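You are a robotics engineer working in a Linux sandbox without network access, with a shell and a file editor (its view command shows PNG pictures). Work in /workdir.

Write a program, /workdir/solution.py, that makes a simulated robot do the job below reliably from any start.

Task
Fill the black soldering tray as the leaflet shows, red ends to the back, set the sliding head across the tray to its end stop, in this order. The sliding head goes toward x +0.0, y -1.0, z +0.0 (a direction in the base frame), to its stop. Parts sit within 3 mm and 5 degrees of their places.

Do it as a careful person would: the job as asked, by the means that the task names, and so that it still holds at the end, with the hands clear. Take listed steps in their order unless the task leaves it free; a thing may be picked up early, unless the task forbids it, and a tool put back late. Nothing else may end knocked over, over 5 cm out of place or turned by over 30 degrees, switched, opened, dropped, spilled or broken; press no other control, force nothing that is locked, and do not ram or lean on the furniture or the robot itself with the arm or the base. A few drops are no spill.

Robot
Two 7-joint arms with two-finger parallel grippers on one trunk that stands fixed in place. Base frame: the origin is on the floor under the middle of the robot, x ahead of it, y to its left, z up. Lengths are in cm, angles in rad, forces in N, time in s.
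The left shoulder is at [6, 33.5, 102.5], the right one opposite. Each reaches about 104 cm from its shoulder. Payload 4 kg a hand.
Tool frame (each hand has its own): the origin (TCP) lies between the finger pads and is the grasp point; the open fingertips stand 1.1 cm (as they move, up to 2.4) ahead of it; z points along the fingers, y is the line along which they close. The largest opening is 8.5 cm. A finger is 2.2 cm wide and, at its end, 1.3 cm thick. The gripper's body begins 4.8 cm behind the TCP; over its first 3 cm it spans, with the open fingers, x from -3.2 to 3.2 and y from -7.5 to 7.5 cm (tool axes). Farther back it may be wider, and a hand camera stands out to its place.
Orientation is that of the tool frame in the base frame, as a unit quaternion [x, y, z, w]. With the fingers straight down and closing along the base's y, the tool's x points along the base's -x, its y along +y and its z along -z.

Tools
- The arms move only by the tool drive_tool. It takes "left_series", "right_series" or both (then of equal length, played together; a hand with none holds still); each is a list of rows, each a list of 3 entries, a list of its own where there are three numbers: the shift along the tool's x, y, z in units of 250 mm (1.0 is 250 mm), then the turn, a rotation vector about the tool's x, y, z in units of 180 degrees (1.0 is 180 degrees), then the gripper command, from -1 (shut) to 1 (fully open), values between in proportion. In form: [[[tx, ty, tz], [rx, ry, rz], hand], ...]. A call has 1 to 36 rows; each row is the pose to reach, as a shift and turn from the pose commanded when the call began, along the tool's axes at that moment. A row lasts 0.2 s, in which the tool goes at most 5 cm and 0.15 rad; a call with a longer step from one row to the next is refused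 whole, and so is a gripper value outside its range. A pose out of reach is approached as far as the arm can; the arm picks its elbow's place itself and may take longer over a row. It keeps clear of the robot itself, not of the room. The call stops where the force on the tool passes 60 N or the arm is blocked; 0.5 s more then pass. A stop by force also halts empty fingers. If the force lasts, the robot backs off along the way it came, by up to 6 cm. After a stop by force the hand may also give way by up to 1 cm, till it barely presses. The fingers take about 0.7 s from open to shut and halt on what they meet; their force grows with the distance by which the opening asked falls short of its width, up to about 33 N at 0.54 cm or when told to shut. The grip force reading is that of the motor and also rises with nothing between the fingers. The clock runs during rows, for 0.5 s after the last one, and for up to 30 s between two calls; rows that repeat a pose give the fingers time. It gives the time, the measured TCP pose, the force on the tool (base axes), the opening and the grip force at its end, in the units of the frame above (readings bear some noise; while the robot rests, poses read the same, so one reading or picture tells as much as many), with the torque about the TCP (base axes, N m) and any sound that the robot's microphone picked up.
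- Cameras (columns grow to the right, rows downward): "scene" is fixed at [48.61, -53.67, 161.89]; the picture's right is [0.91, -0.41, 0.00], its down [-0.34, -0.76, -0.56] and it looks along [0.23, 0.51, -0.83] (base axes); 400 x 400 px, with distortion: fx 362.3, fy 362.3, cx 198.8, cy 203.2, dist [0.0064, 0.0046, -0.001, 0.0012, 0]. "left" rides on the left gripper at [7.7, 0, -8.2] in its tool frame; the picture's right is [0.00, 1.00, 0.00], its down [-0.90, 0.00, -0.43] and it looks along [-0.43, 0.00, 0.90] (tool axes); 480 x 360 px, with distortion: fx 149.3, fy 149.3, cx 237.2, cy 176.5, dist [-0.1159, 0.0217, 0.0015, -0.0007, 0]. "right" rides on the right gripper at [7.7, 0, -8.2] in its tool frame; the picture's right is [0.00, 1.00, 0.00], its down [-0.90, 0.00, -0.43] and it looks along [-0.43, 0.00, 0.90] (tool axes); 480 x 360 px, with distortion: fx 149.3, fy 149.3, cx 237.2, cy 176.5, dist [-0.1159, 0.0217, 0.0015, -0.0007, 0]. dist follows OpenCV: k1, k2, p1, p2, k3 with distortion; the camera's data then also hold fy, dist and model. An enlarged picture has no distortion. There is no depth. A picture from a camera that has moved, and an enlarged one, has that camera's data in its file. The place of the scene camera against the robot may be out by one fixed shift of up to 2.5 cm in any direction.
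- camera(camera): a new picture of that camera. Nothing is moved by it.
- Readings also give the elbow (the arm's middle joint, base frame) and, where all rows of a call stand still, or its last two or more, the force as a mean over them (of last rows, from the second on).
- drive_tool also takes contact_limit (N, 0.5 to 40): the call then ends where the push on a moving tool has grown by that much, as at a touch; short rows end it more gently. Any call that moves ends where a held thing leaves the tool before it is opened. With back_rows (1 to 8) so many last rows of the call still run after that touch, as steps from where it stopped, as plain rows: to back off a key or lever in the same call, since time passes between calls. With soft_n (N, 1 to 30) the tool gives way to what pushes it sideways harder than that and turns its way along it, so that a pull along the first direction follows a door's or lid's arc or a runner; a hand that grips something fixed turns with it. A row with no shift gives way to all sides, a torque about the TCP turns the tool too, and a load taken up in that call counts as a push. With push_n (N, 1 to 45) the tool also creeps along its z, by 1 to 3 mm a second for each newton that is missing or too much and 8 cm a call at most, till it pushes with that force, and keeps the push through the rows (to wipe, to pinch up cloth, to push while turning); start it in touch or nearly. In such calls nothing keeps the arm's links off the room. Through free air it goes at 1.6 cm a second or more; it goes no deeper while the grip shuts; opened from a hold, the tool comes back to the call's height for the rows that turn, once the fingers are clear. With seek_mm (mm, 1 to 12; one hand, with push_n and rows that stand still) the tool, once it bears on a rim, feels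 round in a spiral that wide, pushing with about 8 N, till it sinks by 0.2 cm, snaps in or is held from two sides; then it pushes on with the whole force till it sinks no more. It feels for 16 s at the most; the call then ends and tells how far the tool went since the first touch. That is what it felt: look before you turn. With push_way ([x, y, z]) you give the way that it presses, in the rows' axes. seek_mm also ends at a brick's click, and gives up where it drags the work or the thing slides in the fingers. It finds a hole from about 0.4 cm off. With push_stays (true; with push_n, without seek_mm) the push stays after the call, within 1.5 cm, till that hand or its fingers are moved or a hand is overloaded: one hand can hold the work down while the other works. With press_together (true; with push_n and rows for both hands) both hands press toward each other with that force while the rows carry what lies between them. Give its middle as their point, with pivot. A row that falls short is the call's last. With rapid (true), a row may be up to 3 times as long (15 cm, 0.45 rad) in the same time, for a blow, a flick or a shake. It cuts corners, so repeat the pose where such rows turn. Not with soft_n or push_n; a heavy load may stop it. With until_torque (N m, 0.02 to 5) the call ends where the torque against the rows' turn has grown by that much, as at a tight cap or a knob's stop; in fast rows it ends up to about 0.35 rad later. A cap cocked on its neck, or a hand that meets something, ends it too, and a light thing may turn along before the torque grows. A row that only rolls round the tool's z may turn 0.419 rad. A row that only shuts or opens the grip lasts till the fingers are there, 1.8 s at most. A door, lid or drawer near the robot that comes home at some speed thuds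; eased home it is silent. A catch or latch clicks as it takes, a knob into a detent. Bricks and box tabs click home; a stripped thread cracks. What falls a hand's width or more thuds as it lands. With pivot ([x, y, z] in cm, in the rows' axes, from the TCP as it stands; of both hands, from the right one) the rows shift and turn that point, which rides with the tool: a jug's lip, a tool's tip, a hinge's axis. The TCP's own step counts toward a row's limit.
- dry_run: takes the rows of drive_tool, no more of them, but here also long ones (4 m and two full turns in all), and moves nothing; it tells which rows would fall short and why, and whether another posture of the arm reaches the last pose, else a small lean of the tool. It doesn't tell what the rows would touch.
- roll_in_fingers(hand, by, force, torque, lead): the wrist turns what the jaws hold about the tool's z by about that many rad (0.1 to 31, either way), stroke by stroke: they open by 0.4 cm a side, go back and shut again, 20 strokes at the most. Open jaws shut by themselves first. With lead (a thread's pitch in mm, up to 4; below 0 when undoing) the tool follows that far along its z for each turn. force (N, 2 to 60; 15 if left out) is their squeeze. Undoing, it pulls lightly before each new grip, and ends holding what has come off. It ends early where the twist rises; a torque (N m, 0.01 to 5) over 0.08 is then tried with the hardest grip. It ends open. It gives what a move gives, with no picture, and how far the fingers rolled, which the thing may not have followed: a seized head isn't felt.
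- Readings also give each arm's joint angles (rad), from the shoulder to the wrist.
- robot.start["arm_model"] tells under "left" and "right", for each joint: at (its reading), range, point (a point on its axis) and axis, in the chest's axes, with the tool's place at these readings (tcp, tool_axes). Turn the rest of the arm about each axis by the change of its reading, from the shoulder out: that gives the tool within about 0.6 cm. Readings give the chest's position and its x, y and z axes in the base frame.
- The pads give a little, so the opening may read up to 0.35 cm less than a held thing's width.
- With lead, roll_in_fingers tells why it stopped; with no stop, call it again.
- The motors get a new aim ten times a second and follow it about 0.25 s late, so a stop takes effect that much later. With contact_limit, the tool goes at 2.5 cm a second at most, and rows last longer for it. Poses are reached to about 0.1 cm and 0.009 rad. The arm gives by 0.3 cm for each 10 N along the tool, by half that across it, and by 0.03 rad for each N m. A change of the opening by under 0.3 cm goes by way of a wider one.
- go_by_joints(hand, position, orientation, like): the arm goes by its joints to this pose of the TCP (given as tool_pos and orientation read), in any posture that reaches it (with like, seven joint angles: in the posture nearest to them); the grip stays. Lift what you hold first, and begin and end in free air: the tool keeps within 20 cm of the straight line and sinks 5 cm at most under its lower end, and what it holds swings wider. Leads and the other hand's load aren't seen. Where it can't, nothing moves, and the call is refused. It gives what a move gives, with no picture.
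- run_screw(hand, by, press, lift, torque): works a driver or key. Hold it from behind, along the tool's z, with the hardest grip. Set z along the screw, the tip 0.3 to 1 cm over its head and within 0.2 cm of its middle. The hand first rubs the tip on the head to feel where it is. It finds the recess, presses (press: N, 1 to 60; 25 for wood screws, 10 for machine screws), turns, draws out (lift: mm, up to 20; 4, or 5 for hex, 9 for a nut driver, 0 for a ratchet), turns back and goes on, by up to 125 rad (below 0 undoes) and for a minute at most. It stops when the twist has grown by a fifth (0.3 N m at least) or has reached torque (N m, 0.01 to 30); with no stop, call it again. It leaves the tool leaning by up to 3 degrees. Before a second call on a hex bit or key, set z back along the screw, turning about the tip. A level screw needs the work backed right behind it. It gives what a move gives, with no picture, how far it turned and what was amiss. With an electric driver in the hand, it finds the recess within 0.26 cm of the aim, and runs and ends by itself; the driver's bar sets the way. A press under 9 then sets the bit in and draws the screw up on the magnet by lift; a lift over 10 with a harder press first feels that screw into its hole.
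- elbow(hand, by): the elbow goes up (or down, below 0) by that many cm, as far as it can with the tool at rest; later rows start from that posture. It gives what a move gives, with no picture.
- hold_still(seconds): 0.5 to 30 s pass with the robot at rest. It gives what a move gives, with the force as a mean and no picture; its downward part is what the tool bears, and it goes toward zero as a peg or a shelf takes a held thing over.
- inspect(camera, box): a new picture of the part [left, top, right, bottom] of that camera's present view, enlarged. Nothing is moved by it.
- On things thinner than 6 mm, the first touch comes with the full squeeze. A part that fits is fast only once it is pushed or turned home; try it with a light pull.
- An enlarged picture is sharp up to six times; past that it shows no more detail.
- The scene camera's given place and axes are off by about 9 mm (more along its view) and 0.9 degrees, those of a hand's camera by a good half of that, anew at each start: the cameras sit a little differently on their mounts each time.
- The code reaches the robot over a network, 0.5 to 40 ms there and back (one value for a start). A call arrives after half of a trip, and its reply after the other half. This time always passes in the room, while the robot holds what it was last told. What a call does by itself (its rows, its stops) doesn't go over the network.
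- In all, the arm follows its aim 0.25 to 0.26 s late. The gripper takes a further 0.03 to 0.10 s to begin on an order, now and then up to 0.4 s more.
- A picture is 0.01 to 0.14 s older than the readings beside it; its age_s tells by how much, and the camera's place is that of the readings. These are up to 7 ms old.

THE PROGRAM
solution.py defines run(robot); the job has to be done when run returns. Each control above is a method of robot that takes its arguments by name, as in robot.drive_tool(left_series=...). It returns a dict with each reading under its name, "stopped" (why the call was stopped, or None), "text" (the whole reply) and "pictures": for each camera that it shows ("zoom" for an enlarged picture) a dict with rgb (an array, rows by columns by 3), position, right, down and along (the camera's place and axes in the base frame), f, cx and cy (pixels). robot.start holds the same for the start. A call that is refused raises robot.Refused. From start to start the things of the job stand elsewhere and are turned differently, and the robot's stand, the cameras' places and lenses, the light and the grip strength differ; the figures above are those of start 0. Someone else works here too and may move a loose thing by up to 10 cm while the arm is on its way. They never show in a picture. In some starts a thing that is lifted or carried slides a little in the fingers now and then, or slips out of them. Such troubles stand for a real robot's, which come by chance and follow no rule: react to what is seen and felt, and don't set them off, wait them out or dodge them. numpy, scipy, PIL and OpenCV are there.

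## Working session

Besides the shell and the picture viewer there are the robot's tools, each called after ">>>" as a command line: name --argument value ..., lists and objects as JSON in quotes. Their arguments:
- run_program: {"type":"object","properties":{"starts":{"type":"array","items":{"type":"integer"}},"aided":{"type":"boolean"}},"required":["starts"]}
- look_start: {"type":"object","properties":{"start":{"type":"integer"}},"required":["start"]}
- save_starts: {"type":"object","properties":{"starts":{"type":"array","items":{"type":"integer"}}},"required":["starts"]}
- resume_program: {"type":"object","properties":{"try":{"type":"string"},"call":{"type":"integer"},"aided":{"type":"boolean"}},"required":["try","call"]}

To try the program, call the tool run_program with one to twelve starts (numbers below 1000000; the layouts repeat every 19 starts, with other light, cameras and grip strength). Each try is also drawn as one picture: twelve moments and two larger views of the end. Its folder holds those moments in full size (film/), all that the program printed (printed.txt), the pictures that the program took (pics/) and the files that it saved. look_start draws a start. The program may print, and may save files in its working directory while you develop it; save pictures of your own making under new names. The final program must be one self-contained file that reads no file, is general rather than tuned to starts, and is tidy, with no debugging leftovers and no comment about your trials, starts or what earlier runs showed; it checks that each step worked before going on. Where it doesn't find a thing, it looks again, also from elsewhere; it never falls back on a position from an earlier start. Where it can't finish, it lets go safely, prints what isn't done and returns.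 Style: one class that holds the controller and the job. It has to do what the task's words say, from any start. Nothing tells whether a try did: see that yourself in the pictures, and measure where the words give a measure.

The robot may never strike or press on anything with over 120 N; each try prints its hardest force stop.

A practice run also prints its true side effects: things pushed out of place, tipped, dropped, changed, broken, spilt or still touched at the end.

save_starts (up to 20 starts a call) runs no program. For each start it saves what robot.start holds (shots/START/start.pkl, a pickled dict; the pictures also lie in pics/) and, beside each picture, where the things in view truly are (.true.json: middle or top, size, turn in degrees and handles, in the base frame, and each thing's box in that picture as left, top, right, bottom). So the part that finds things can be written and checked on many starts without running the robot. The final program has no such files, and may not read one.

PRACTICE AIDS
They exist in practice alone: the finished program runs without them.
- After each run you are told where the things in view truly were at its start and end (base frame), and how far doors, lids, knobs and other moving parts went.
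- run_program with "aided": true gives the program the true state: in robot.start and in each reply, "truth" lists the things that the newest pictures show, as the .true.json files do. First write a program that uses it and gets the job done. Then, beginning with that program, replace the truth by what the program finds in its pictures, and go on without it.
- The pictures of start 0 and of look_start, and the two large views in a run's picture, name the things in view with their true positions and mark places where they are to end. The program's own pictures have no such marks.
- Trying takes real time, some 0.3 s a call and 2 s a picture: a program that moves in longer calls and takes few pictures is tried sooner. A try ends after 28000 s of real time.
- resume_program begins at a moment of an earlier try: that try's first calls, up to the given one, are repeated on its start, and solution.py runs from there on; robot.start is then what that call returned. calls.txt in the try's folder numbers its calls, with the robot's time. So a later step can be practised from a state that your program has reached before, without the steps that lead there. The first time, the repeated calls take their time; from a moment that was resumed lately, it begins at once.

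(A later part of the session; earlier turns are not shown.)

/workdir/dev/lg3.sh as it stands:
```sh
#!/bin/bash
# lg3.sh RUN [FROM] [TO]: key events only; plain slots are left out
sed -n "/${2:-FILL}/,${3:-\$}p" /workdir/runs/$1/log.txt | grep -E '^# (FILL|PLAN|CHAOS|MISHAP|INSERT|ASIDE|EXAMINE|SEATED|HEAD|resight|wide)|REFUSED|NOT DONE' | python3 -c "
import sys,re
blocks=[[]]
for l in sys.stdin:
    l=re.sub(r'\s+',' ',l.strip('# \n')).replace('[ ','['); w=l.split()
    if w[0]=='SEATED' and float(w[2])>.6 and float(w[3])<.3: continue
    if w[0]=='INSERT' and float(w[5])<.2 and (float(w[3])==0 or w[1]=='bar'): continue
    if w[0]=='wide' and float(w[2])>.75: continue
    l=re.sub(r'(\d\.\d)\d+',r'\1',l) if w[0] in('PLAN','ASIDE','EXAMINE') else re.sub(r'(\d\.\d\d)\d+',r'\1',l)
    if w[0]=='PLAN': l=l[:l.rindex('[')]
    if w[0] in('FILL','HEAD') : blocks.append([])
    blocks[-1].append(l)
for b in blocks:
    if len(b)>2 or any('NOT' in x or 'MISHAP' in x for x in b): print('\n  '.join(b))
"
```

>>> run_program --starts '[100,101,102,103,104,105,106,107,108,109,110,111]'

```text
start 100: the program ran to its end; ended at 2932 s after 915 calls; force stops 0; side effects: none; picture: runs/033_start100/film.png
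truly, at the start (base frame, cm): red-ended solar panel middle [55.7, 26.0, 75.5], turned 178.0 degrees; red-ended solar panel middle [55.5, 19.3, 75.5], turned -180.0 degrees; red-ended solar panel middle [55.4, 12.6, 75.5], turned -1.0 degrees; red-ended solar panel middle [55.2, 5.9, 75.5], turned 177.0 degrees; red-ended solar panel middle [55.0, -0.8, 75.5], turned -3.0 degrees; red-ended solar panel middle [54.8, -7.5, 75.5], turned 178.0 degrees; red-ended solar panel middle [54.6, -14.2, 75.5], turned 176.0 degrees; red-ended solar panel middle [54.5, -20.9, 75.5], turned -2.0 degrees; copper link middle [60.2, 34.5, 74.7], turned -30.0 degrees; copper link middle [68.8, 35.4, 74.7], turned 24.0 degrees; copper link middle [75.8, 32.4, 74.7], turned 21.0 degrees; copper link middle [85.2, 34.6, 74.7], turned -12.0 degrees; hold-down bar middle [71.3, -29.2, 74.6], turned 5.0 degrees; hold-down bar middle [73.0, -35.1, 74.6], turned 1.0 degrees; sliding head middle [76.1, 21.0, 85.6], slid to 0.0 (shut 0.0, open 41.0); long panel board middle [55.1, 2.5, 74.7], turned -92.0 degrees
truly, at the end (base frame, cm): red-ended solar panel middle [67.4, 1.0, 76.1], turned 180.0 degrees; red-ended solar panel middle [73.6, 1.0, 76.1], turned 180.0 degrees; red-ended solar panel middle [67.4, 7.3, 76.1], turned 180.0 degrees; red-ended solar panel middle [73.6, 7.2, 76.1], turned 180.0 degrees; red-ended solar panel middle [67.3, -5.1, 76.1], turned 180.0 degrees; red-ended solar panel middle [73.6, -5.1, 76.1], turned 180.0 degrees; red-ended solar panel middle [73.6, -11.2, 76.1], turned 180.0 degrees; red-ended solar panel middle [67.4, -11.2, 76.1], turned -180.0 degrees; copper link middle [61.4, 21.4, 74.9], turned -34.0 degrees; copper link middle [70.5, 7.3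, 77.0], turned 90.0 degrees; copper link middle [70.5, -5.1, 77.0], turned -90.0 degrees; copper link middle [70.6, 1.1, 77.0], turned -91.0 degrees; hold-down bar middle [71.3, -29.2, 74.6], turned 5.0 degrees; hold-down bar middle [73.0, -35.1, 74.6], turned 1.0 degrees; sliding head middle [76.1, 21.0, 85.6], slid to 0.0 (shut 0.0, open 41.0); red test lead middle [59.5, 47.8, 74.3]
truly, parts that move: sliding head slides from 0 (shut) to 410 (open) mm: 0 at the start, 0 to 0 on the way, 0 at the end
Not done: a link would not go into its place. Parts not in place: link, bar, bar. The head is not at its stop.

start 101: the program ran to its end; ended at 689 s after 292 calls; force stops 0; side effects: none; picture: runs/033_start101/film.png
truly, at the start (base frame, cm): red-ended solar panel middle [55.1, 23.9, 75.5], turned 179.0 degrees; red-ended solar panel middle [55.0, 17.2, 75.5], turned -179.0 degrees; red-ended solar panel middle [54.9, 10.5, 75.5], turned 0.0 degrees; red-ended solar panel middle [54.8, 3.8, 75.5], turned 178.0 degrees; red-ended solar panel middle [54.7, -2.9, 75.5], turned -2.0 degrees; red-ended solar panel middle [54.6, -9.6, 75.5], turned 179.0 degrees; red-ended solar panel middle [54.5, -16.3, 75.5], turned 177.0 degrees; red-ended solar panel middle [54.5, -23.0, 75.5], turned -1.0 degrees; copper link middle [61.0, 28.5, 74.7], turned 9.0 degrees; copper link middle [67.6, 34.0, 74.7], turned 6.0 degrees; copper link middle [71.9, 36.0, 74.7], turned 1.0 degrees; hold-down bar middle [73.8, -29.8, 74.6], turned 1.0 degrees; hold-down bar middle [67.7, -39.2, 74.6], turned -3.0 degrees; sliding head middle [76.1, 21.0, 85.6], slid to 0.0 (shut 0.0, open 41.0); long panel board middle [54.8, 0.4, 74.7], turned -91.0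 degrees
truly, at the end (base frame, cm): red-ended solar panel middle [67.3, -5.1, 76.1], turned -180.0 degrees; red-ended solar panel middle [73.7, 1.1, 76.1], turned 180.0 degrees; red-ended solar panel middle [67.4, 1.1, 76.1], turned 180.0 degrees; red-ended solar panel middle [73.6, 7.2, 76.1], turned 180.0 degrees; red-ended solar panel middle [67.4, -11.2, 76.1], turned -180.0 degrees; red-ended solar panel middle [73.7, -5.1, 76.1], turned 180.0 degrees; red-ended solar panel middle [73.7, -11.3, 76.1], turned -180.0 degrees; red-ended solar panel middle [67.4, 7.3, 76.1], turned 180.0 degrees; copper link middle [70.5, 7.3, 77.0], turned 90.0 degrees; copper link middle [70.6, 1.2, 77.0], turned -90.0 degrees; copper link middle [70.4, -5.0, 77.0], turned -90.0 degrees; copper link middle [70.5, -11.3, 77.0], turned -90.0 degrees; hold-down bar middle [67.3, -1.9, 76.9], turned 90.0 degrees; hold-down bar middle [73.7, -2.0, 76.9], turned -90.0 degrees; sliding head middle [76.1, -20.0, 85.6], slid to 41.0 (shut 0.0, open 41.0); new brush middle [62.5, -48.0, 76.3], turned -90.0 degrees
truly, parts that move: sliding head slides from 0 (shut) to 410 (open) mm: 0 at the start, 0 to 410 on the way, 410 at the end
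Done: the tray is filled and the head stands at its stop.

start 102: the program ran to its end; ended at 798 s after 339 calls; force stops 0; side effects: none; picture: runs/033_start102/film.png
truly, at the start (base frame, cm): red-ended solar panel middle [57.4, 29.0, 75.5], turned 180.0 degrees; red-ended solar panel middle [57.4, 22.3, 75.5], turned -178.0 degrees; red-ended solar panel middle [57.3, 15.6, 75.5], turned 1.0 degrees; red-ended solar panel middle [57.2, 8.9, 75.5], turned 179.0 degrees; red-ended solar panel middle [57.2, 2.2, 75.5], turned -1.0 degrees; red-ended solar panel middle [57.1, -4.5, 75.5], turned 180.0 degrees; red-ended solar panel middle [57.1, -11.2, 75.5], turned 178.0 degrees; red-ended solar panel middle [57.0, -17.9, 75.5], turned 0.0 degrees; copper link middle [71.9, 35.7, 74.7], turned -13.0 degrees; copper link middle [64.5, 28.8, 74.7], turned 2.0 degrees; copper link middle [87.3, 24.5, 74.7], turned -13.0 degrees; copper link middle [77.1, 34.0, 74.7], turned -5.0 degrees; hold-down bar middle [67.4, -30.8, 74.6], turned 0.0 degrees; hold-down bar middle [74.8, -38.1, 74.6], turned -2.0 degrees; sliding head middle [76.1, 21.0, 85.6], slid to 0.0 (shut 0.0, open 41.0); long panel board middle [57.2, 5.6, 74.7], turned -90.0 degrees
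truly, at the end (base frame, cm): red-ended solar panel middle [67.4, 1.1, 76.1], turned -180.0 degrees; red-ended solar panel middle [67.3, -5.1, 76.1], turned 180.0 degrees; red-ended solar panel middle [67.4, 7.4, 76.1], turned -180.0 degrees; red-ended solar panel middle [73.6, 7.2, 76.1], turned 180.0 degrees; red-ended solar panel middle [67.4, -11.3, 76.1], turned -180.0 degrees; red-ended solar panel middle [73.6, 1.0, 76.1], turned 180.0 degrees; red-ended solar panel middle [73.6, -5.1, 76.1], turned -180.0 degrees; red-ended solar panel middle [73.6, -11.3, 76.1], turned -180.0 degrees; copper link middle [70.5, 1.1, 77.0], turned -90.0 degrees; copper link middle [70.5, 7.4, 77.0], turned 91.0 degrees; copper link middle [70.6, -11.4, 77.0], turned -90.0 degrees; copper link middle [70.4, -5.1, 77.0], turned -90.0 degrees; hold-down bar middle [73.6, -2.1, 76.9], turned -90.0 degrees; hold-down bar middle [67.3, -1.9, 76.9], turned -90.0 degrees; sliding head middle [76.1, -20.0, 85.6], slid to 41.0 (shut 0.0, open 41.0); red test lead middle [59.5, 47.8, 74.3]
truly, parts that move: sliding head slides from 0 (shut) to 410 (open) mm: 0 at the start, 0 to 410 on the way, 410 at the end
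Done: the tray is filled and the head stands at its stop.

start 103: the program ran to its end; ended at 644 s after 285 calls; force stops 0; side effects: none; picture: runs/033_start103/film.png
truly, at the start (base frame, cm): red-ended solar panel middle [57.6, 26.8, 75.5], turned 177.0 degrees; red-ended solar panel middle [57.3, 20.1, 75.5], turned 179.0 degrees; red-ended solar panel middle [57.0, 13.4, 75.5], turned -2.0 degrees; red-ended solar panel middle [56.7, 6.7, 75.5], turned 176.0 degrees; red-ended solar panel middle [56.4, 0.0, 75.5], turned -4.0 degrees; red-ended solar panel middle [56.1, -6.6, 75.5], turned 177.0 degrees; red-ended solar panel middle [55.7, -13.3, 75.5], turned 175.0 degrees; red-ended solar panel middle [55.4, -20.0, 75.5], turned -3.0 degrees; copper link middle [63.8, 31.8, 74.7], turned 25.0 degrees; copper link middle [77.1, 35.8, 74.7], turned 5.0 degrees; copper link middle [72.2, 33.6, 74.7], turned -2.0 degrees; copper link middle [73.9, 29.5, 74.7], turned -1.0 degrees; hold-down bar middle [65.2, -29.1, 74.6], turned 7.0 degrees; hold-down bar middle [74.2, -39.7, 74.6], turned 3.0 degrees; sliding head middle [76.1, 21.0, 85.6], slid to 0.0 (shut 0.0, open 41.0); long panel board middle [56.5, 3.4, 74.7], turned -93.0 degrees
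truly, at the end (base frame, cm): red-ended solar panel middle [67.3, 1.1, 76.1], turned -180.0 degrees; red-ended solar panel middle [73.7, 1.1, 76.1], turned -180.0 degrees; red-ended solar panel middle [67.4, 7.3, 76.1], turned -180.0 degrees; red-ended solar panel middle [73.7, 7.3, 76.1], turned 180.0 degrees; red-ended solar panel middle [67.3, -5.1, 76.1], turned -180.0 degrees; red-ended solar panel middle [73.7, -5.1, 76.1], turned -180.0 degrees; red-ended solar panel middle [73.6, -11.3, 76.1], turned 180.0 degrees; red-ended solar panel middle [67.4, -11.3, 76.1], turned -180.0 degrees; copper link middle [70.5, 7.3, 77.0], turned 90.0 degrees; copper link middle [70.5, -11.3, 77.0], turned -90.0 degrees; copper link middle [70.6, -5.1, 77.0], turned -90.0 degrees; copper link middle [70.5, 1.1, 77.0], turned -91.0 degrees; hold-down bar middle [73.7, -2.1, 76.9], turned 90.0 degrees; hold-down bar middle [67.3, -2.1, 76.9], turned 90.0 degrees; sliding head middle [76.1, -20.0, 85.6], slid to 41.0 (shut 0.0, open 41.0); new brush middle [62.5, -48.0, 76.3], turned -90.0 degrees
truly, parts that move: sliding head slides from 0 (shut) to 410 (open) mm: 0 at the start, 0 to 410 on the way, 410 at the end
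Done: the tray is filled and the head stands at its stop.

start 104: the program ran to its end; ended at 716 s after 313 calls; force stops 0; side effects: none; picture: runs/033_start104/film.png
truly, at the start (base frame, cm): red-ended solar panel middle [56.8, 30.9, 75.5], turned 177.0 degrees; red-ended solar panel middle [56.5, 24.2, 75.5], turned 179.0 degrees; red-ended solar panel middle [56.1, 17.5, 75.5], turned -2.0 degrees; red-ended solar panel middle [55.8, 10.8, 75.5], turned 176.0 degrees; red-ended solar panel middle [55.5, 4.2, 75.5], turned -4.0 degrees; red-ended solar panel middle [55.1, -2.5, 75.5], turned 177.0 degrees; red-ended solar panel middle [54.8, -9.2, 75.5], turned 175.0 degrees; red-ended solar panel middle [54.5, -15.9, 75.5], turned -3.0 degrees; copper link middle [66.0, 34.9, 74.7], turned 8.0 degrees; copper link middle [70.6, 31.7, 74.7], turned 19.0 degrees; copper link middle [84.6, 29.6, 74.7], turned 16.0 degrees; copper link middle [76.7, 31.3, 74.7], turned -1.0 degrees; hold-down bar middle [66.5, -29.3, 74.6], turned -2.0 degrees; hold-down bar middle [75.1, -38.1, 74.6], turned 23.0 degrees; sliding head middle [76.1, 21.0, 85.6], slid to 0.0 (shut 0.0, open 41.0); red test lead middle [59.5, 47.8, 74.3]
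truly, at the end (base frame, cm): red-ended solar panel middle [67.4, 1.1, 76.1], turned -180.0 degrees; red-ended solar panel middle [67.3, -5.1, 76.1], turned -180.0 degrees; red-ended solar panel middle [67.4, 7.3, 76.1], turned -180.0 degrees; red-ended solar panel middle [73.7, 7.3, 76.1], turned 180.0 degrees; red-ended solar panel middle [67.3, -11.2, 76.1], turned -180.0 degrees; red-ended solar panel middle [73.7, 1.0, 76.1], turned -180.0 degrees; red-ended solar panel middle [73.6, -5.1, 76.1], turned -180.0 degrees; red-ended solar panel middle [73.7, -11.3, 76.1], turned 180.0 degrees; copper link middle [70.4, -5.2, 77.0], turned -90.0 degrees; copper link middle [70.6, 1.0, 77.0], turned -91.0 degrees; copper link middle [70.4, -11.3, 77.0], turned -90.0 degrees; copper link middle [70.6, 7.2, 77.0], turned -90.0 degrees; hold-down bar middle [73.7, -2.1, 76.9], turned -90.0 degrees; hold-down bar middle [67.4, -2.0, 76.9], turned 90.0 degrees; sliding head middle [76.1, -20.0, 85.6], slid to 41.0 (shut 0.0, open 41.0); red test lead middle [59.5, 47.8, 74.3]
truly, parts that move: sliding head slides from 0 (shut) to 410 (open) mm: 0 at the start, 0 to 410 on the way, 410 at the end
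Done: the tray is filled and the head stands at its stop.

start 105: the program ran to its end; ended at 694 s after 297 calls; force stops 0; side effects: none; picture: runs/033_start105/film.png
truly, at the start (base frame, cm): red-ended solar panel middle [57.7, 33.8, 75.5], turned 179.0 degrees; red-ended solar panel middle [57.6, 27.1, 75.5], turned -179.0 degrees; red-ended solar panel middle [57.5, 20.4, 75.5], turned 0.0 degrees; red-ended solar panel middle [57.4, 13.7, 75.5], turned 178.0 degrees; red-ended solar panel middle [57.3, 7.0, 75.5], turned -2.0 degrees; red-ended solar panel middle [57.3, 0.3, 75.5], turned 179.0 degrees; red-ended solar panel middle [57.2, -6.4, 75.5], turned 177.0 degrees; red-ended solar panel middle [57.1, -13.1, 75.5], turned -1.0 degrees; copper link middle [63.7, 33.4, 74.7], turned -12.0 degrees; copper link middle [64.3, 28.6, 74.7], turned 13.0 degrees; copper link middle [86.4, 28.9, 74.7], turned 23.0 degrees; copper link middle [77.9, 32.9, 74.7], turned 31.0 degrees; hold-down bar middle [73.8, -29.1, 74.6], turned 8.0 degrees; hold-down bar middle [74.8, -36.9, 74.6], turned 9.0 degrees; sliding head middle [76.1, 21.0, 85.6], slid to 0.0 (shut 0.0, open 41.0); red test lead middle [59.5, 47.8, 74.3]
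truly, at the end (base frame, cm): red-ended solar panel middle [67.4, -5.1, 76.1], turned -180.0 degrees; red-ended solar panel middle [67.4, 1.1, 76.1], turned -180.0 degrees; red-ended solar panel middle [67.3, 7.2, 76.1], turned -180.0 degrees; red-ended solar panel middle [73.6, 7.2, 76.1], turned -180.0 degrees; red-ended solar panel middle [67.3, -11.2, 76.1], turned -180.0 degrees; red-ended solar panel middle [73.7, 1.1, 76.1], turned -180.0 degrees; red-ended solar panel middle [73.6, -5.1, 76.1], turned 180.0 degrees; red-ended solar panel middle [73.7, -11.3, 76.1], turned 180.0 degrees; copper link middle [70.5, 1.0, 77.0], turned -90.0 degrees; copper link middle [70.5, 7.4, 77.0], turned 90.0 degrees; copper link middle [70.5, -11.3, 77.0], turned -90.0 degrees; copper link middle [70.6, -5.1, 77.0], turned -90.0 degrees; hold-down bar middle [73.7, -2.1, 76.9], turned 90.0 degrees; hold-down bar middle [67.3, -2.0, 76.9], turned 90.0 degrees; sliding head middle [76.1, -20.0, 85.6], slid to 41.0 (shut 0.0, open 41.0); red test lead middle [59.5, 47.8, 74.3]
truly, parts that move: sliding head slides from 0 (shut) to 410 (open) mm: 0 at the start, 0 to 410 on the way, 410 at the end
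Done: the tray is filled and the head stands at its stop.

start 106: the program ran to its end; ended at 679 s after 302 calls; force stops 0; side effects: none; picture: runs/033_start106/film.png
truly, at the start (base frame, cm): red-ended solar panel middle [56.6, 31.5, 75.5], turned -180.0 degrees; red-ended solar panel middle [56.6, 24.8, 75.5], turned -178.0 degrees; red-ended solar panel middle [56.7, 18.1, 75.5], turned 1.0 degrees; red-ended solar panel middle [56.7, 11.4, 75.5], turned 179.0 degrees; red-ended solar panel middle [56.8, 4.7, 75.5], turned -1.0 degrees; red-ended solar panel middle [56.8, -2.0, 75.5], turned -180.0 degrees; red-ended solar panel middle [56.9, -8.7, 75.5], turned 178.0 degrees; red-ended solar panel middle [57.0, -15.4, 75.5], turned 0.0 degrees; copper link middle [70.2, 36.0, 74.7], turned -21.0 degrees; copper link middle [69.9, 30.4, 74.7], turned -2.0 degrees; copper link middle [77.4, 31.8, 74.7], turned 13.0 degrees; copper link middle [93.8, 24.6, 74.7], turned 18.0 degrees; hold-down bar middle [69.8, -29.3, 74.6], turned -9.0 degrees; hold-down bar middle [68.9, -36.3, 74.6], turned -5.0 degrees; sliding head middle [76.1, 21.0, 85.6], slid to 0.0 (shut 0.0, open 41.0); red test lead middle [59.5, 47.8, 74.3]
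truly, at the end (base frame, cm): red-ended solar panel middle [67.3, 1.1, 76.1], turned -180.0 degrees; red-ended solar panel middle [67.4, -5.1, 76.1], turned -180.0 degrees; red-ended solar panel middle [67.3, 7.3, 76.1], turned 180.0 degrees; red-ended solar panel middle [73.7, 7.2, 76.1], turned -180.0 degrees; red-ended solar panel middle [67.3, -11.2, 76.1], turned -180.0 degrees; red-ended solar panel middle [73.7, 1.0, 76.1], turned 180.0 degrees; red-ended solar panel middle [73.7, -5.1, 76.1], turned -180.0 degrees; red-ended solar panel middle [73.6, -11.3, 76.1], turned -180.0 degrees; copper link middle [70.4, 1.0, 77.0], turned -90.0 degrees; copper link middle [70.5, 7.4, 77.0], turned -90.0 degrees; copper link middle [70.5, -5.1, 77.0], turned -90.0 degrees; copper link middle [70.5, -11.3, 77.0], turned -89.0 degrees; hold-down bar middle [73.7, -2.1, 76.9], turned -90.0 degrees; hold-down bar middle [67.4, -2.0, 76.9], turned -90.0 degrees; sliding head middle [76.1, -20.0, 85.6], slid to 41.0 (shut 0.0, open 41.0); red test lead middle [59.5, 47.8, 74.3]
truly, parts that move: sliding head slides from 0 (shut) to 410 (open) mm: 0 at the start, 0 to 410 on the way, 410 at the end
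Done: the tray is filled and the head stands at its stop.

start 107: the program ran to its end; ended at 1120 s after 448 calls; force stops 0; side effects: none; picture: runs/033_start107/film.png
truly, at the start (base frame, cm): red-ended solar panel middle [53.7, 26.2, 75.5], turned -177.0 degrees; red-ended solar panel middle [54.0, 19.5, 75.5], turned -175.0 degrees; red-ended solar panel middle [54.3, 12.8, 75.5], turned 4.0 degrees; red-ended solar panel middle [54.6, 6.1, 75.5], turned -178.0 degrees; red-ended solar panel middle [54.9, -0.6, 75.5], turned 2.0 degrees; red-ended solar panel middle [55.2, -7.3, 75.5], turned -177.0 degrees; red-ended solar panel middle [55.5, -14.0, 75.5], turned -179.0 degrees; red-ended solar panel middle [55.8, -20.6, 75.5], turned 3.0 degrees; copper link middle [63.0, 34.5, 74.7], turned -13.0 degrees; copper link middle [70.2, 33.9, 74.7], turned -29.0 degrees; copper link middle [85.2, 32.1, 74.7], turned 27.0 degrees; copper link middle [89.2, 24.4, 74.7], turned 36.0 degrees; hold-down bar middle [65.2, -28.0, 74.6], turned 2.0 degrees; hold-down bar middle [72.9, -38.7, 74.6], turned 18.0 degrees; sliding head middle [76.1, 21.0, 85.6], slid to 0.0 (shut 0.0, open 41.0); long panel board middle [54.8, 2.8, 74.7], turned -87.0 degrees
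truly, at the end (base frame, cm): red-ended solar panel middle [67.3, 1.2, 76.1], turned 180.0 degrees; red-ended solar panel middle [73.7, 1.1, 76.1], turned 180.0 degrees; red-ended solar panel middle [67.4, 7.2, 76.1], turned -180.0 degrees; red-ended solar panel middle [73.7, 7.3, 76.1], turned -180.0 degrees; red-ended solar panel middle [67.4, -5.1, 76.1], turned -180.0 degrees; red-ended solar panel middle [73.7, -5.1, 76.1], turned 180.0 degrees; red-ended solar panel middle [73.6, -11.3, 76.1], turned 180.0 degrees; red-ended solar panel middle [67.4, -11.3, 76.1], turned 180.0 degrees; copper link middle [70.5, -11.4, 77.0], turned -90.0 degrees; copper link middle [70.6, 1.1, 77.0], turned -91.0 degrees; copper link middle [70.5, -5.1, 77.0], turned -90.0 degrees; copper link middle [70.5, 7.2, 77.0], turned 90.0 degrees; hold-down bar middle [73.7, -1.9, 76.9], turned 90.0 degrees; hold-down bar middle [67.3, -2.0, 76.9], turned 90.0 degrees; sliding head middle [76.1, -20.0, 85.6], slid to 41.0 (shut 0.0, open 41.0); red test lead middle [59.5, 47.8, 74.3]
truly, parts that move: sliding head slides from 0 (shut) to 410 (open) mm: 0 at the start, 0 to 410 on the way, 410 at the end
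Done: the tray is filled and the head stands at its stop.

start 108: the program ran to its end; ended at 690 s after 293 calls; force stops 0; side effects: none; picture: runs/033_start108/film.png
truly, at the start (base frame, cm): red-ended solar panel middle [56.2, 23.6, 75.5], turned -180.0 degrees; red-ended solar panel middle [56.2, 16.9, 75.5], turned -178.0 degrees; red-ended solar panel middle [56.2, 10.2, 75.5], turned 1.0 degrees; red-ended solar panel middle [56.2, 3.5, 75.5], turned 179.0 degrees; red-ended solar panel middle [56.2, -3.2, 75.5], turned -1.0 degrees; red-ended solar panel middle [56.3, -9.9, 75.5], turned -180.0 degrees; red-ended solar panel middle [56.3, -16.6, 75.5], turned 178.0 degrees; red-ended solar panel middle [56.3, -23.3, 75.5], turned 0.0 degrees; copper link middle [66.5, 29.8, 74.7], turned 24.0 degrees; copper link middle [64.8, 35.9, 74.7], turned 11.0 degrees; copper link middle [71.8, 29.3, 74.7], turned -15.0 degrees; copper link middle [87.7, 31.4, 74.7], turned 4.0 degrees; hold-down bar middle [70.1, -29.9, 74.6], turned 0.0 degrees; hold-down bar middle [79.1, -39.0, 74.6], turned -21.0 degrees; sliding head middle [76.1, 21.0, 85.6], slid to 0.0 (shut 0.0, open 41.0); long panel board middle [56.2, 0.2, 74.7], turned -90.0 degrees
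truly, at the end (base frame, cm): red-ended solar panel middle [67.4, -5.1, 76.1], turned -180.0 degrees; red-ended solar panel middle [73.7, 1.0, 76.1], turned -180.0 degrees; red-ended solar panel middle [67.4, 1.1, 76.1], turned -180.0 degrees; red-ended solar panel middle [73.6, 7.2, 76.1], turned -180.0 degrees; red-ended solar panel middle [67.4, -11.3, 76.1], turned 180.0 degrees; red-ended solar panel middle [73.7, -5.1, 76.1], turned -180.0 degrees; red-ended solar panel middle [73.7, -11.4, 76.1], turned 180.0 degrees; red-ended solar panel middle [67.4, 7.3, 76.1], turned 180.0 degrees; copper link middle [70.6, 7.3, 77.0], turned 90.0 degrees; copper link middle [70.6, -11.3, 77.0], turned -90.0 degrees; copper link middle [70.5, 1.1, 77.0], turned -90.0 degrees; copper link middle [70.5, -5.2, 77.0], turned -90.0 degrees; hold-down bar middle [73.6, -2.0, 76.9], turned 90.0 degrees; hold-down bar middle [67.4, -1.9, 76.9], turned -90.0 degrees; sliding head middle [76.1, -20.0, 85.6], slid to 41.0 (shut 0.0, open 41.0); new brush middle [62.5, -48.0, 76.3], turned -90.0 degrees
truly, parts that move: sliding head slides from 0 (shut) to 410 (open) mm: 0 at the start, 0 to 410 on the way, 410 at the end
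Done: the tray is filled and the head stands at its stop.

start 109: the program ran to its end; ended at 697 s after 294 calls; force stops 0; side effects: none; picture: runs/033_start109/film.png
truly, at the start (base frame, cm): red-ended solar panel middle [55.0, 33.5, 75.5], turned -178.0 degrees; red-ended solar panel middle [55.3, 26.8, 75.5], turned -176.0 degrees; red-ended solar panel middle [55.6, 20.1, 75.5], turned 3.0 degrees; red-ended solar panel middle [55.8, 13.4, 75.5], turned -179.0 degrees; red-ended solar panel middle [56.1, 6.7, 75.5], turned 1.0 degrees; red-ended solar panel middle [56.4, 0.0, 75.5], turned -178.0 degrees; red-ended solar panel middle [56.7, -6.7, 75.5], turned -180.0 degrees; red-ended solar panel middle [57.0, -13.4, 75.5], turned 2.0 degrees; copper link middle [65.3, 35.7, 74.7], turned -20.0 degrees; copper link middle [72.2, 35.7, 74.7], turned 42.0 degrees; copper link middle [76.5, 35.2, 74.7], turned 37.0 degrees; copper link middle [86.6, 29.5, 74.7], turned 14.0 degrees; hold-down bar middle [68.4, -28.8, 74.6], turned -7.0 degrees; hold-down bar middle [76.6, -38.9, 74.6], turned 21.0 degrees; sliding head middle [76.1, 21.0, 85.6], slid to 0.0 (shut 0.0, open 41.0); long panel board middle [56.0, 10.1, 74.7], turned -88.0 degrees
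truly, at the end (base frame, cm): red-ended solar panel middle [67.4, -5.1, 76.1], turned 180.0 degrees; red-ended solar panel middle [67.4, 1.0, 76.1], turned 180.0 degrees; red-ended solar panel middle [67.4, 7.2, 76.1], turned -180.0 degrees; red-ended solar panel middle [73.7, 7.2, 76.1], turned 180.0 degrees; red-ended solar panel middle [67.4, -11.3, 76.1], turned 180.0 degrees; red-ended solar panel middle [73.6, 1.1, 76.1], turned 180.0 degrees; red-ended solar panel middle [73.7, -5.1, 76.1], turned 180.0 degrees; red-ended solar panel middle [73.7, -11.3, 76.1], turned -180.0 degrees; copper link middle [70.5, 7.2, 77.0], turned -90.0 degrees; copper link middle [70.6, -11.3, 77.0], turned -90.0 degrees; copper link middle [70.5, 1.1, 77.0], turned -90.0 degrees; copper link middle [70.5, -5.1, 77.0], turned -90.0 degrees; hold-down bar middle [73.7, -1.9, 76.9], turned -90.0 degrees; hold-down bar middle [67.4, -2.0, 76.9], turned 90.0 degrees; sliding head middle [76.1, -20.0, 85.6], slid to 41.0 (shut 0.0, open 41.0); red test lead middle [59.5, 47.8, 74.3]
truly, parts that move: sliding head slides from 0 (shut) to 410 (open) mm: 0 at the start, 0 to 410 on the way, 410 at the end
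Done: the tray is filled and the head stands at its stop.

start 110: the program ran to its end; ended at 655 s after 313 calls; force stops 0; side effects: none; picture: runs/033_start110/film.png
truly, at the start (base frame, cm): red-ended solar panel middle [53.5, 28.2, 75.5], turned -179.0 degrees; red-ended solar panel middle [53.6, 21.5, 75.5], turned -177.0 degrees; red-ended solar panel middle [53.7, 14.8, 75.5], turned 2.0 degrees; red-ended solar panel middle [53.8, 8.1, 75.5], turned 180.0 degrees; red-ended solar panel middle [53.8, 1.4, 75.5], turned 0.0 degrees; red-ended solar panel middle [53.9, -5.3, 75.5], turned -179.0 degrees; red-ended solar panel middle [54.0, -12.0, 75.5], turned 179.0 degrees; red-ended solar panel middle [54.1, -18.7, 75.5], turned 1.0 degrees; copper link middle [65.4, 29.5, 74.7], turned 23.0 degrees; copper link middle [60.7, 32.1, 74.7], turned 20.0 degrees; copper link middle [76.9, 36.5, 74.7], turned 12.0 degrees; copper link middle [92.9, 22.7, 74.7], turned -21.0 degrees; hold-down bar middle [72.5, -29.7, 74.6], turned 8.0 degrees; hold-down bar middle [77.1, -39.9, 74.6], turned 11.0 degrees; sliding head middle [76.1, 21.0, 85.6], slid to 0.0 (shut 0.0, open 41.0); long panel board middle [53.8, 4.7, 74.7], turned -89.0 degrees
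truly, at the end (base frame, cm): red-ended solar panel middle [67.4, 1.1, 76.1], turned -180.0 degrees; red-ended solar panel middle [73.7, 1.1, 76.1], turned 180.0 degrees; red-ended solar panel middle [67.3, 7.2, 76.1], turned 180.0 degrees; red-ended solar panel middle [73.6, 7.3, 76.1], turned -180.0 degrees; red-ended solar panel middle [67.3, -5.2, 76.1], turned 180.0 degrees; red-ended solar panel middle [73.7, -5.1, 76.1], turned 180.0 degrees; red-ended solar panel middle [73.6, -11.3, 76.1], turned -180.0 degrees; red-ended solar panel middle [67.3, -11.3, 76.1], turned 180.0 degrees; copper link middle [70.5, 7.4, 77.0], turned 90.0 degrees; copper link middle [70.5, 1.1, 77.0], turned 90.0 degrees; copper link middle [70.4, -5.1, 77.0], turned -90.0 degrees; copper link middle [70.5, -11.3, 77.0], turned -90.0 degrees; hold-down bar middle [73.6, -2.1, 76.9], turned 90.0 degrees; hold-down bar middle [67.3, -2.0, 76.9], turned 90.0 degrees; sliding head middle [76.1, -20.0, 85.6], slid to 41.0 (shut 0.0, open 41.0); red test lead middle [59.5, 47.8, 74.3]
truly, parts that move: sliding head slides from 0 (shut) to 410 (open) mm: 0 at the start, 0 to 410 on the way, 410 at the end
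Done: the tray is filled and the head stands at its stop.

start 111: the program ran to its end; ended at 893 s after 356 calls; force stops 0; side effects: none; picture: runs/033_start111/film.png
truly, at the start (base frame, cm): red-ended solar panel middle [53.6, 23.9, 75.5], turned -180.0 degrees; red-ended solar panel middle [53.7, 17.2, 75.5], turned -178.0 degrees; red-ended solar panel middle [53.7, 10.5, 75.5], turned 1.0 degrees; red-ended solar panel middle [53.7, 3.8, 75.5], turned 179.0 degrees; red-ended solar panel middle [53.7, -2.9, 75.5], turned -1.0 degrees; red-ended solar panel middle [53.8, -9.6, 75.5], turned -180.0 degrees; red-ended solar panel middle [53.8, -16.3, 75.5], turned 178.0 degrees; red-ended solar panel middle [53.8, -23.0, 75.5], turned 0.0 degrees; copper link middle [61.3, 32.8, 74.7], turned -33.0 degrees; copper link middle [69.5, 35.7, 74.7], turned 19.0 degrees; copper link middle [90.5, 23.1, 74.7], turned -10.0 degrees; hold-down bar middle [68.4, -31.6, 74.6], turned 1.0 degrees; hold-down bar middle [69.2, -39.9, 74.6], turned -9.0 degrees; sliding head middle [76.1, 21.0, 85.6], slid to 0.0 (shut 0.0, open 41.0); long panel board middle [53.7, 0.4, 74.7], turned -90.0 degrees
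truly, at the end (base frame, cm): red-ended solar panel middle [67.3, -5.1, 76.1], turned -180.0 degrees; red-ended solar panel middle [73.7, 1.0, 76.1], turned 180.0 degrees; red-ended solar panel middle [67.3, 1.0, 76.1], turned 180.0 degrees; red-ended solar panel middle [73.7, 7.2, 76.1], turned 180.0 degrees; red-ended solar panel middle [67.4, -11.2, 76.1], turned 180.0 degrees; red-ended solar panel middle [73.7, -5.1, 76.1], turned 180.0 degrees; red-ended solar panel middle [73.7, -11.3, 76.1], turned -180.0 degrees; red-ended solar panel middle [67.3, 7.3, 76.1], turned 180.0 degrees; copper link middle [70.5, 7.3, 77.0], turned -89.0 degrees; copper link middle [70.5, 1.1, 77.0], turned -90.0 degrees; copper link middle [70.5, -11.4, 77.0], turned -90.0 degrees; copper link middle [70.5, -5.1, 77.0], turned -89.0 degrees; hold-down bar middle [73.6, -2.1, 76.9], turned 90.0 degrees; hold-down bar middle [67.4, -2.0, 76.9], turned -90.0 degrees; sliding head middle [76.1, -20.0, 85.6], slid to 41.0 (shut 0.0, open 41.0); red test lead middle [59.5, 47.8, 74.3]
truly, parts that move: sliding head slides from 0 (shut) to 410 (open) mm: 0 at the start, 0 to 410 on the way, 410 at the end
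Done: the tray is filled and the head stands at its stop.
```

```bash
cd /workdir; dev/lg3.sh 033_start100 | cut -c1-200 | head -150
```

```text
FILL 8 link call 164 t 337.9
  PLAN left link [60.1 34.4 74.5] cost 3.8 room 0.9 att [-7. -13. -30.] 0.8 2.0 
  MISHAP a part slipped out of the fingers
  EXAMINE 0.9 3 [61.6 20.7 74.8] tilt 125.7
  PLAN left link [68.8 35.3 74.6] cost 3.8 room 0.9 att [-6. 14. -156.] 0.8 2.0 
FILL 9 link call 199 t 437.3
  PLAN left link [85.1 34.5 74.7] cost 3.5 room 0.9 att [-6. -29. -12.] 0.8 2.0 
  wide hold 0.74 [0.09 0.04 0.12 -0.00 -0.08 0. ]
FILL 10 link call 215 t 481.3
  PLAN left link [75.8 32.4 74.6] cost 4.1 room 0.9 att [11. -28. 21.] 0.8 2.0 
  MISHAP a part slipped out of the fingers
  PLAN left link [74.8 32.7 74.6] cost 5.0 room 0.9 att [13. -8. 59.] 0.8 2.0 
FILL 11 link call 239 t 553.5
  PLAN left link [61.6 20.7 74.8] cost 32.7 room 0.9 att [2. 10. -190.] None 8.5 
  PLAN left link [61.8 20.8 74.7] cost 32.9 room 0.9 att [-5. -13. -20.] None 8.5 
  MISHAP a link could not be gripped
  PLAN left link [61.6 20.8 74.9] cost 23.6 room 0.9 att [0. -0. -171.] 0.8 2.5 
  MISHAP a link could not be gripped
  PLAN left link [61.9 20.7 74.8] cost 33.3 room 0.9 att [4. -22. 10.] None 8.5 
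  PLAN left link [61.7 20.8 74.9 ] cost 22.8 room 0.9 att [0. 0. -130.] 0.8 2.5 
  MISHAP a link could not be gripped
  EXAMINE 0.5 3 [61.4 21.3 75.0] tilt 82.9
  EXAMINE 0.5 3 [61.4 21.4 75.0 ] tilt 20.6
  EXAMINE 0.5 3 [61.3 21.5 74.9] tilt 19.9
  EXAMINE 0.7 3 [65.5 -19.6 74.6] tilt 55.7
  EXAMINE 0.7 3 [65.5 -22.2 75.1] tilt 132.9
  PLAN right link [65.5 -19.6 74.6] cost 15.8 room 0.5 att [10. 3. 94.] 1.4 2.7 
  MISHAP a link could not be gripped
  PLAN right link [65.5 -22.2 75.1] cost 18.0 room 0.9 att [-37. -16. 113.] 1.4 3.0 
  MISHAP a link is not where it was
  EXAMINE 0.7 3 [65.7 -22.1 75.3] tilt 131.2
  PLAN right link [65.7 -22.1 75.3] cost 19.0 room 0.4 att [-45. 1. 89.] 1.4 2.6 
  MISHAP a link is not where it was
  EXAMINE 0.5 3 [61.3 21.5 75.0] tilt 19.6
  EXAMINE 0.5 3 [61.4 21.4 75.1] tilt 20.7
  EXAMINE 0.5 3 [61.3 21.4 74.9] tilt 23.7
  EXAMINE 0.7 3 [61.0 21.5 74.5] tilt 87.9
  PLAN left link [61.0 21.5 74.5] cost 12.7 room 0.9 att [8. -13. -149.] 0.8 2.0 
  EXAMINE 0.4 3 [61.4 21.3 75.1] tilt 83.1
  EXAMINE 0.5 3 [61.4 21.4 75.1] tilt 20.8
  EXAMINE 0.5 3 [61.3 21.4 75.1] tilt 20.5
  EXAMINE 0.4 3 [61.3 21.3 75.0] tilt 80.1
  EXAMINE 0.4 3 [61.3 21.3 75.0] tilt 83.1
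  EXAMINE 0.5 3 [61.4 21.5 74.9] tilt 24.4
  EXAMINE 0.4 3 [61.3 21.3 75.1] tilt 83.7
  EXAMINE 0.5 3 [61.4 21.5 75.0] tilt 19.6
  EXAMINE 0.5 3 [61.4 21.4 75.0] tilt 19.3
  EXAMINE 0.5 3 [61.4 21.4 75.1] tilt 21.0
  EXAMINE 0.4 3 [61.3 21.3 75.1] tilt 82.4
  EXAMINE 0.4 3 [61.4 21.3 75.0] tilt 84.6
  EXAMINE 0.5 3 [61.3 21.5 74.9] tilt 23.9
  EXAMINE 0.7 3 [65.6 -22.1 75.2] tilt 132.1
  PLAN right link [65.6 -22.1 75.2] cost 19.3 room 0.9 att [-15. 0. 90.] 1.4 2.6 
  MISHAP a link could not be gripped
  EXAMINE 0.5 3 [61.4 21.5 75.1] tilt 18.8
  EXAMINE 0.5 3 [61.3 21.5 75.0] tilt 19.1
  EXAMINE 0.4 3 [61.5 21.2 75.2] tilt 123.7
  EXAMINE 0.5 3 [61.4 21.5 75.4] tilt 67.5
  EXAMINE 0.5 3 [61.4 21.4 74.8] tilt 23.6
  EXAMINE 0.5 3 [61.3 21.4 75.0] tilt 19.4
  EXAMINE 0.4 3 [61.4 21.3 75.0] tilt 83.2
  EXAMINE 0.5 3 [61.4 21.4 74.9] tilt 23.4
  EXAMINE 0.6 3 [65.6 -19.1 75.6] tilt 103.4
  PLAN right link [65.6 -19.1 75.6] cost 12.2 room 0.9 att [-15. 0. 89.] 1.4 2.6 
  MISHAP a link could not be gripped
  EXAMINE 0.5 3 [61.4 21.4 74.9] tilt 23.7
  EXAMINE 0.5 3 [61.4 21.4 75.0] tilt 19.3
  EXAMINE 0.4 3 [61.3 21.3 74.9] tilt 84.1
```

```bash
cd /workdir; for s in 102 107 111 110 104; do echo == $s; dev/lg3.sh 033_start$s | cut -c1-200 | head -50; done
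```

```text
== 102
FILL 1 panel call 56 t 113.1
  PLAN left panel [57.1 -4.5 75.4] cost 2.0 room 0.9 att [0. -11. -0.] 3.6 4.8 
  INSERT panel wobble 0.0 left 0.70
  INSERT panel wobble 0.1 left 0.03
FILL 9 link call 191 t 406.1
  PLAN left link [71.7 35.6 74.7] cost 3.4 room 0.9 att [-7. -29. -13.] 0.8 2.0 
  INSERT link wobble 0.0 left 0.55
  INSERT link wobble 0.1 left 0.08
FILL 10 link call 210 t 459.9
  PLAN left link [76.9 33.8 74.6] cost 3.9 room 0.9 att [-3. -30. -5.] 0.8 2.0 
  MISHAP a link is not where it was
  PLAN left link [82.1 38.1 74.7] cost 4.2 room 0.9 att [3. -30. 6.] 0.8 2.0 
FILL 11 link call 231 t 524.6
  PLAN left link [87.3 24.5 74.6] cost 14.5 room 0.8 att [-28. -20. -7.] 0.8 2.0 
  wide hold 0.58 [0.00 0.06 -0.50 -0.00 0.05 0.00]
  INSERT link wobble 0.0 left 2.71
  wide hold 0.52 [0.16 -0.04 -0.66 -0.00 0.03 -0.00]
  INSERT link wobble 0.1 left 2.17
  wide hold 0.51 [0.12 -0.00 -0.66 -0.00 0.05 -0.00]
  INSERT link wobble 0.15 left 2.27
  wide hold 0.68 [0.09 -0.01 -0.5 -0. 0.02 -0.00]
  INSERT link wobble 0.1 left 2.22
  ASIDE [69.5 31.9 74.6] tilt 0.0 att [-24. 0. -90.]
  PLAN left link [69.9 32.0 74.7] cost 4.2 room 0.9 att [-30. 0. -90.] 0.8 2.0 
  wide hold 0.56 [0.09 0.02 -0.97 -0. -0.10 -0.00]
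FILL 12 bar call 285 t 664.9
  PLAN right bar [67.4 -31.1 74.6 ] cost 3.7 room 0.9 att [0. 15. 180.] 1.3 2.6 
  SEATED bar 0.94 0.31 [-0.13 0.03 0.06 -0.00 -0.01 0.00]
== 107
FILL 5 panel call 108 t 220.3
  PLAN right panel [54.8 -0.5 75.4] cost 2.9 room 0.9 att [0. 10. 182.] 3.6 4.8 
  MISHAP a part slipped out of the fingers
  PLAN right panel [60.4 -2.9 74.0] cost 8.7 room 0.9 att [0. 0. 179.] 5.8 7.0 
  ASIDE [54.9 -0.3 75.5] tilt 0.5 att [0. 0. 91.]
  PLAN left panel [55.2 -0.5 75.7] cost 1.9 room 0.9 att [-0. -11. 1.] 3.6 4.8 
FILL 8 link call 185 t 382.1
  PLAN left link [70.1 33.7 74.6] cost 3.7 room 0.9 att [-7. -13. -29.] 0.8 2.0 
  SEATED link 0.6 0.16 [-0.07 0.02 0.13 -0.00 -0.00 0.01]
FILL 9 link call 206 t 420.5
  PLAN left link [63.0 34.4 74.5] cost 3.4 room 0.9 att [-6. -29. -13.] 0.8 2.0 
  MISHAP a part slipped out of the fingers
  EXAMINE 0.7 3 [70.4 7.2 77.1] tilt 0.6
  EXAMINE 0.7 3 [58.2 14.4 74.7] tilt 109.0
  PLAN left link [70.4 7.2 77.1] cost 6.2 room 0.4 att [-20. -0. -89.] 0.8 2.0 
  INSERT link wobble 0.0 left 0.52
  INSERT link wobble 0.1 left 0.08
FILL 10 link call 248 t 560.1
  PLAN left link [85.2 32.0 74.6] cost 4.5 room 0.9 att [11. -22. 27.] 0.8 2.0 
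  SEATED link 0.57 0.09 [-0.01 -0.04 0.03 -0.02 0.00 0.02]
FILL 11 link call 263 t 614.7
  PLAN left link [89.4 24.3 74.6] cost 11.6 room 0.9 att [-0. -22. -0.] None 8.5 
  MISHAP a link could not be gripped
  PLAN left link [89.1 24.5 74.5 ] cost 11.7 room 0.9 att [-8. -23. -20.] None 8.5 
  PLAN left link [90.0 26.9 74.5] cost 8.5 room 0.9 att [-33. -23. -55.] 1.4 2.6 
  PLAN left link [90.3 26.9 74.6] cost 8.8 room 0.9 att [-42. -28. -56.] 1.4 2.6 
  ASIDE [75.6 32.0 74.5] tilt 0.0 att [-43. -25. -60.]
  PLAN left link [58.2 14.4 74.7] cost 26.3 room 0.9 att [-21. 8. -60.] 0.8 2.6 
  MISHAP a link could not be gripped
  EXAMINE 0.7 3 [58.4 13.1 74.8] tilt 105.9
  PLAN left link [58.4 13.1 74.8] cost 22.8 room 0.9 att [-20. -20. 76.] 0.8 2.7 
  resight 0.75 [-0.15 -0.03 -0.26 1.71 -0.06 2.38]
  EXAMINE 0.8 3 [58.4 13.0 74.9] tilt 89.8
  PLAN right link [58.4 13.0 74.9] cost 13.7 room 0.9 att [-5. -1. 103.] 0.8 2.0 
  PLAN right link [58.4 13.0 74.9] cost 13.7 room 0.9 att [-5. -1. 105.] 0.8 2.0 
  ASIDE [64.4 -35.9 74.8] tilt 40.3 att [50. -0. 90.]
  PLAN right link [64.9 -36.6 74.5] cost 2.7 room 0.9 att [27. 13. 116.] 0.8 2.0 
  SEATED link 0.17 0.32 [-0.12 -0.18 0.05 -0.02 -0.01 -0.07]
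  SEATED link 0.25 0.22 [-0.00 -0.19 0.01 -0.02 0.01 -0. ]
  SEATED link 0.33 0.24 [-0.01 -0.23 -0.00 0.00 0.00 -0.00]
  SEATED link 0.0 0.0 [0. -0. 0. 0. 0. -0.]
FILL 8 link call 373 t 955.1
  PLAN left link [75.5 32.1 74.6] cost 3.8 room 0.9 att [5. -9. 30.] 0.8 2.0 
  wide hold 0.66 [-0.07 0.01 -0.01 0.01 0.02 0.00]
FILL 13 bar call 414 t 1036.3
  PLAN right bar [72.7 -38.7 74.4 ] cost 3.5 room 0.9 att [3. -9. 18.] 1.3 2.6 
  SEATED bar 0.85 0.32 [-0.07 0.04 0.11 0.08 -0.01 -0.00]
== 111
FILL 9 link call 187 t 379.4
  PLAN left link [69.4 35.7 74.6 ] cost 3.6 room 0.9 att [10. -28. 19.] 0.8 2.0 
  SEATED link 0.58 0.07 [0.04 -0.02 0.01 -0.02 -0.01 -0.00]
FILL 10 link call 202 t 424.3
  PLAN left link [90.3 23.0 74.6] cost 8.3 room 0.6 att [-19. -23. -40.] 0.8 2.6 
  MISHAP a part slipped out of the fingers
  EXAMINE 0.9 3 [60.9 15.5 74.6] tilt 178.8
  PLAN left link [60.9 15.5 74.6] cost 25.0 room 0.9 att [0. -15. -179.] 1.4 2.6 
  ASIDE [64.5 31.9 75.0] tilt 114.0 att [43. -25. 60.]
  EXAMINE 0.9 3 [64.5 32.0 74.4] tilt 112.7
  PLAN left link [64.5 32.0 74.4] cost 14.8 room 0.9 att [-22. 13. 60.] 1.4 2.6 
  ASIDE [64.5 31.9 75.1] tilt 37.7 att [43. -25. 60.]
  PLAN left link [64.0 31.2 74.5] cost 3.7 room 0.9 att [-15. -26. -30.] 0.8 2.0 
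FILL 11 link call 268 t 669.5
  PLAN left link [86.4 24.9 74.6] cost 20.7 room 0.2 att [-16. -16. 5.] 0.8 1.9 
  ASIDE [75.5 31.9 74.5 ] tilt 0.0 att [-0. -15. -0.]
  PLAN left link [75.8 32.1 74.6] cost 4.8 room 0.9 att [0. -30. 0.] 0.8 2.0 
== 110
FILL 10 link call 202 t 411.8
  PLAN left link [76.9 36.4 74.7] cost 4.2 room 0.9 att [6. -29. 12.] 0.8 2.0 
  MISHAP a link is not where it was
  PLAN left link [68.2 34.6 74.6] cost 4.0 room 0.9 att [2. -30. 5.] 0.8 2.0 
  MISHAP a part slipped out of the fingers
  PLAN left link [69.3 34.5 74.7] cost 4.0 room 0.9 att [3. -30. 5.] 0.8 2.0 
FILL 11 link call 233 t 477.2
  PLAN left link [92.9 22.8 74.7 ] cost 5.6 room 0.9 att [-18. -30. -31.] 0.8 2.3 
  MISHAP a link could not be gripped
  PLAN left link [92.6 22.8 74.7] cost 6.9 room 0.9 att [-29. -34. -41.] 0.8 2.5 
== 104
FILL 3 panel call 84 t 165.0
  PLAN right panel [54.3 -16.0 75.5] cost 3.0 room 0.9 att [0. 10. 177.] 3.6 4.8 
  MISHAP a part slipped out of the fingers
  PLAN right panel [66.5 -12.2 76.6] cost 9.2 room 0.4 att [4. -3. 48.] 3.6 4.8 
FILL 11 link call 224 t 502.0
  PLAN left link [84.7 29.4 74.7] cost 9.1 room 0.9 att [-27. -13. -65.] 1.4 2.7 
  ASIDE [75.4 31.9 74.6] tilt 0.0 att [-26. -15. -60.]
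  PLAN left link [75.6 31.8 74.6] cost 5.9 room 0.9 att [11. -28. 21.] 0.8 2.3 
FILL 13 bar call 279 t 632.1
  PLAN right bar [75.0 -38.2 74.5] cost 3.5 room 0.9 att [4. -9. 23.] 1.3 2.6 
  SEATED bar 0.57 0.28 [0.09 -0.06 0.05 -0.05 0.01 -0.00]
```

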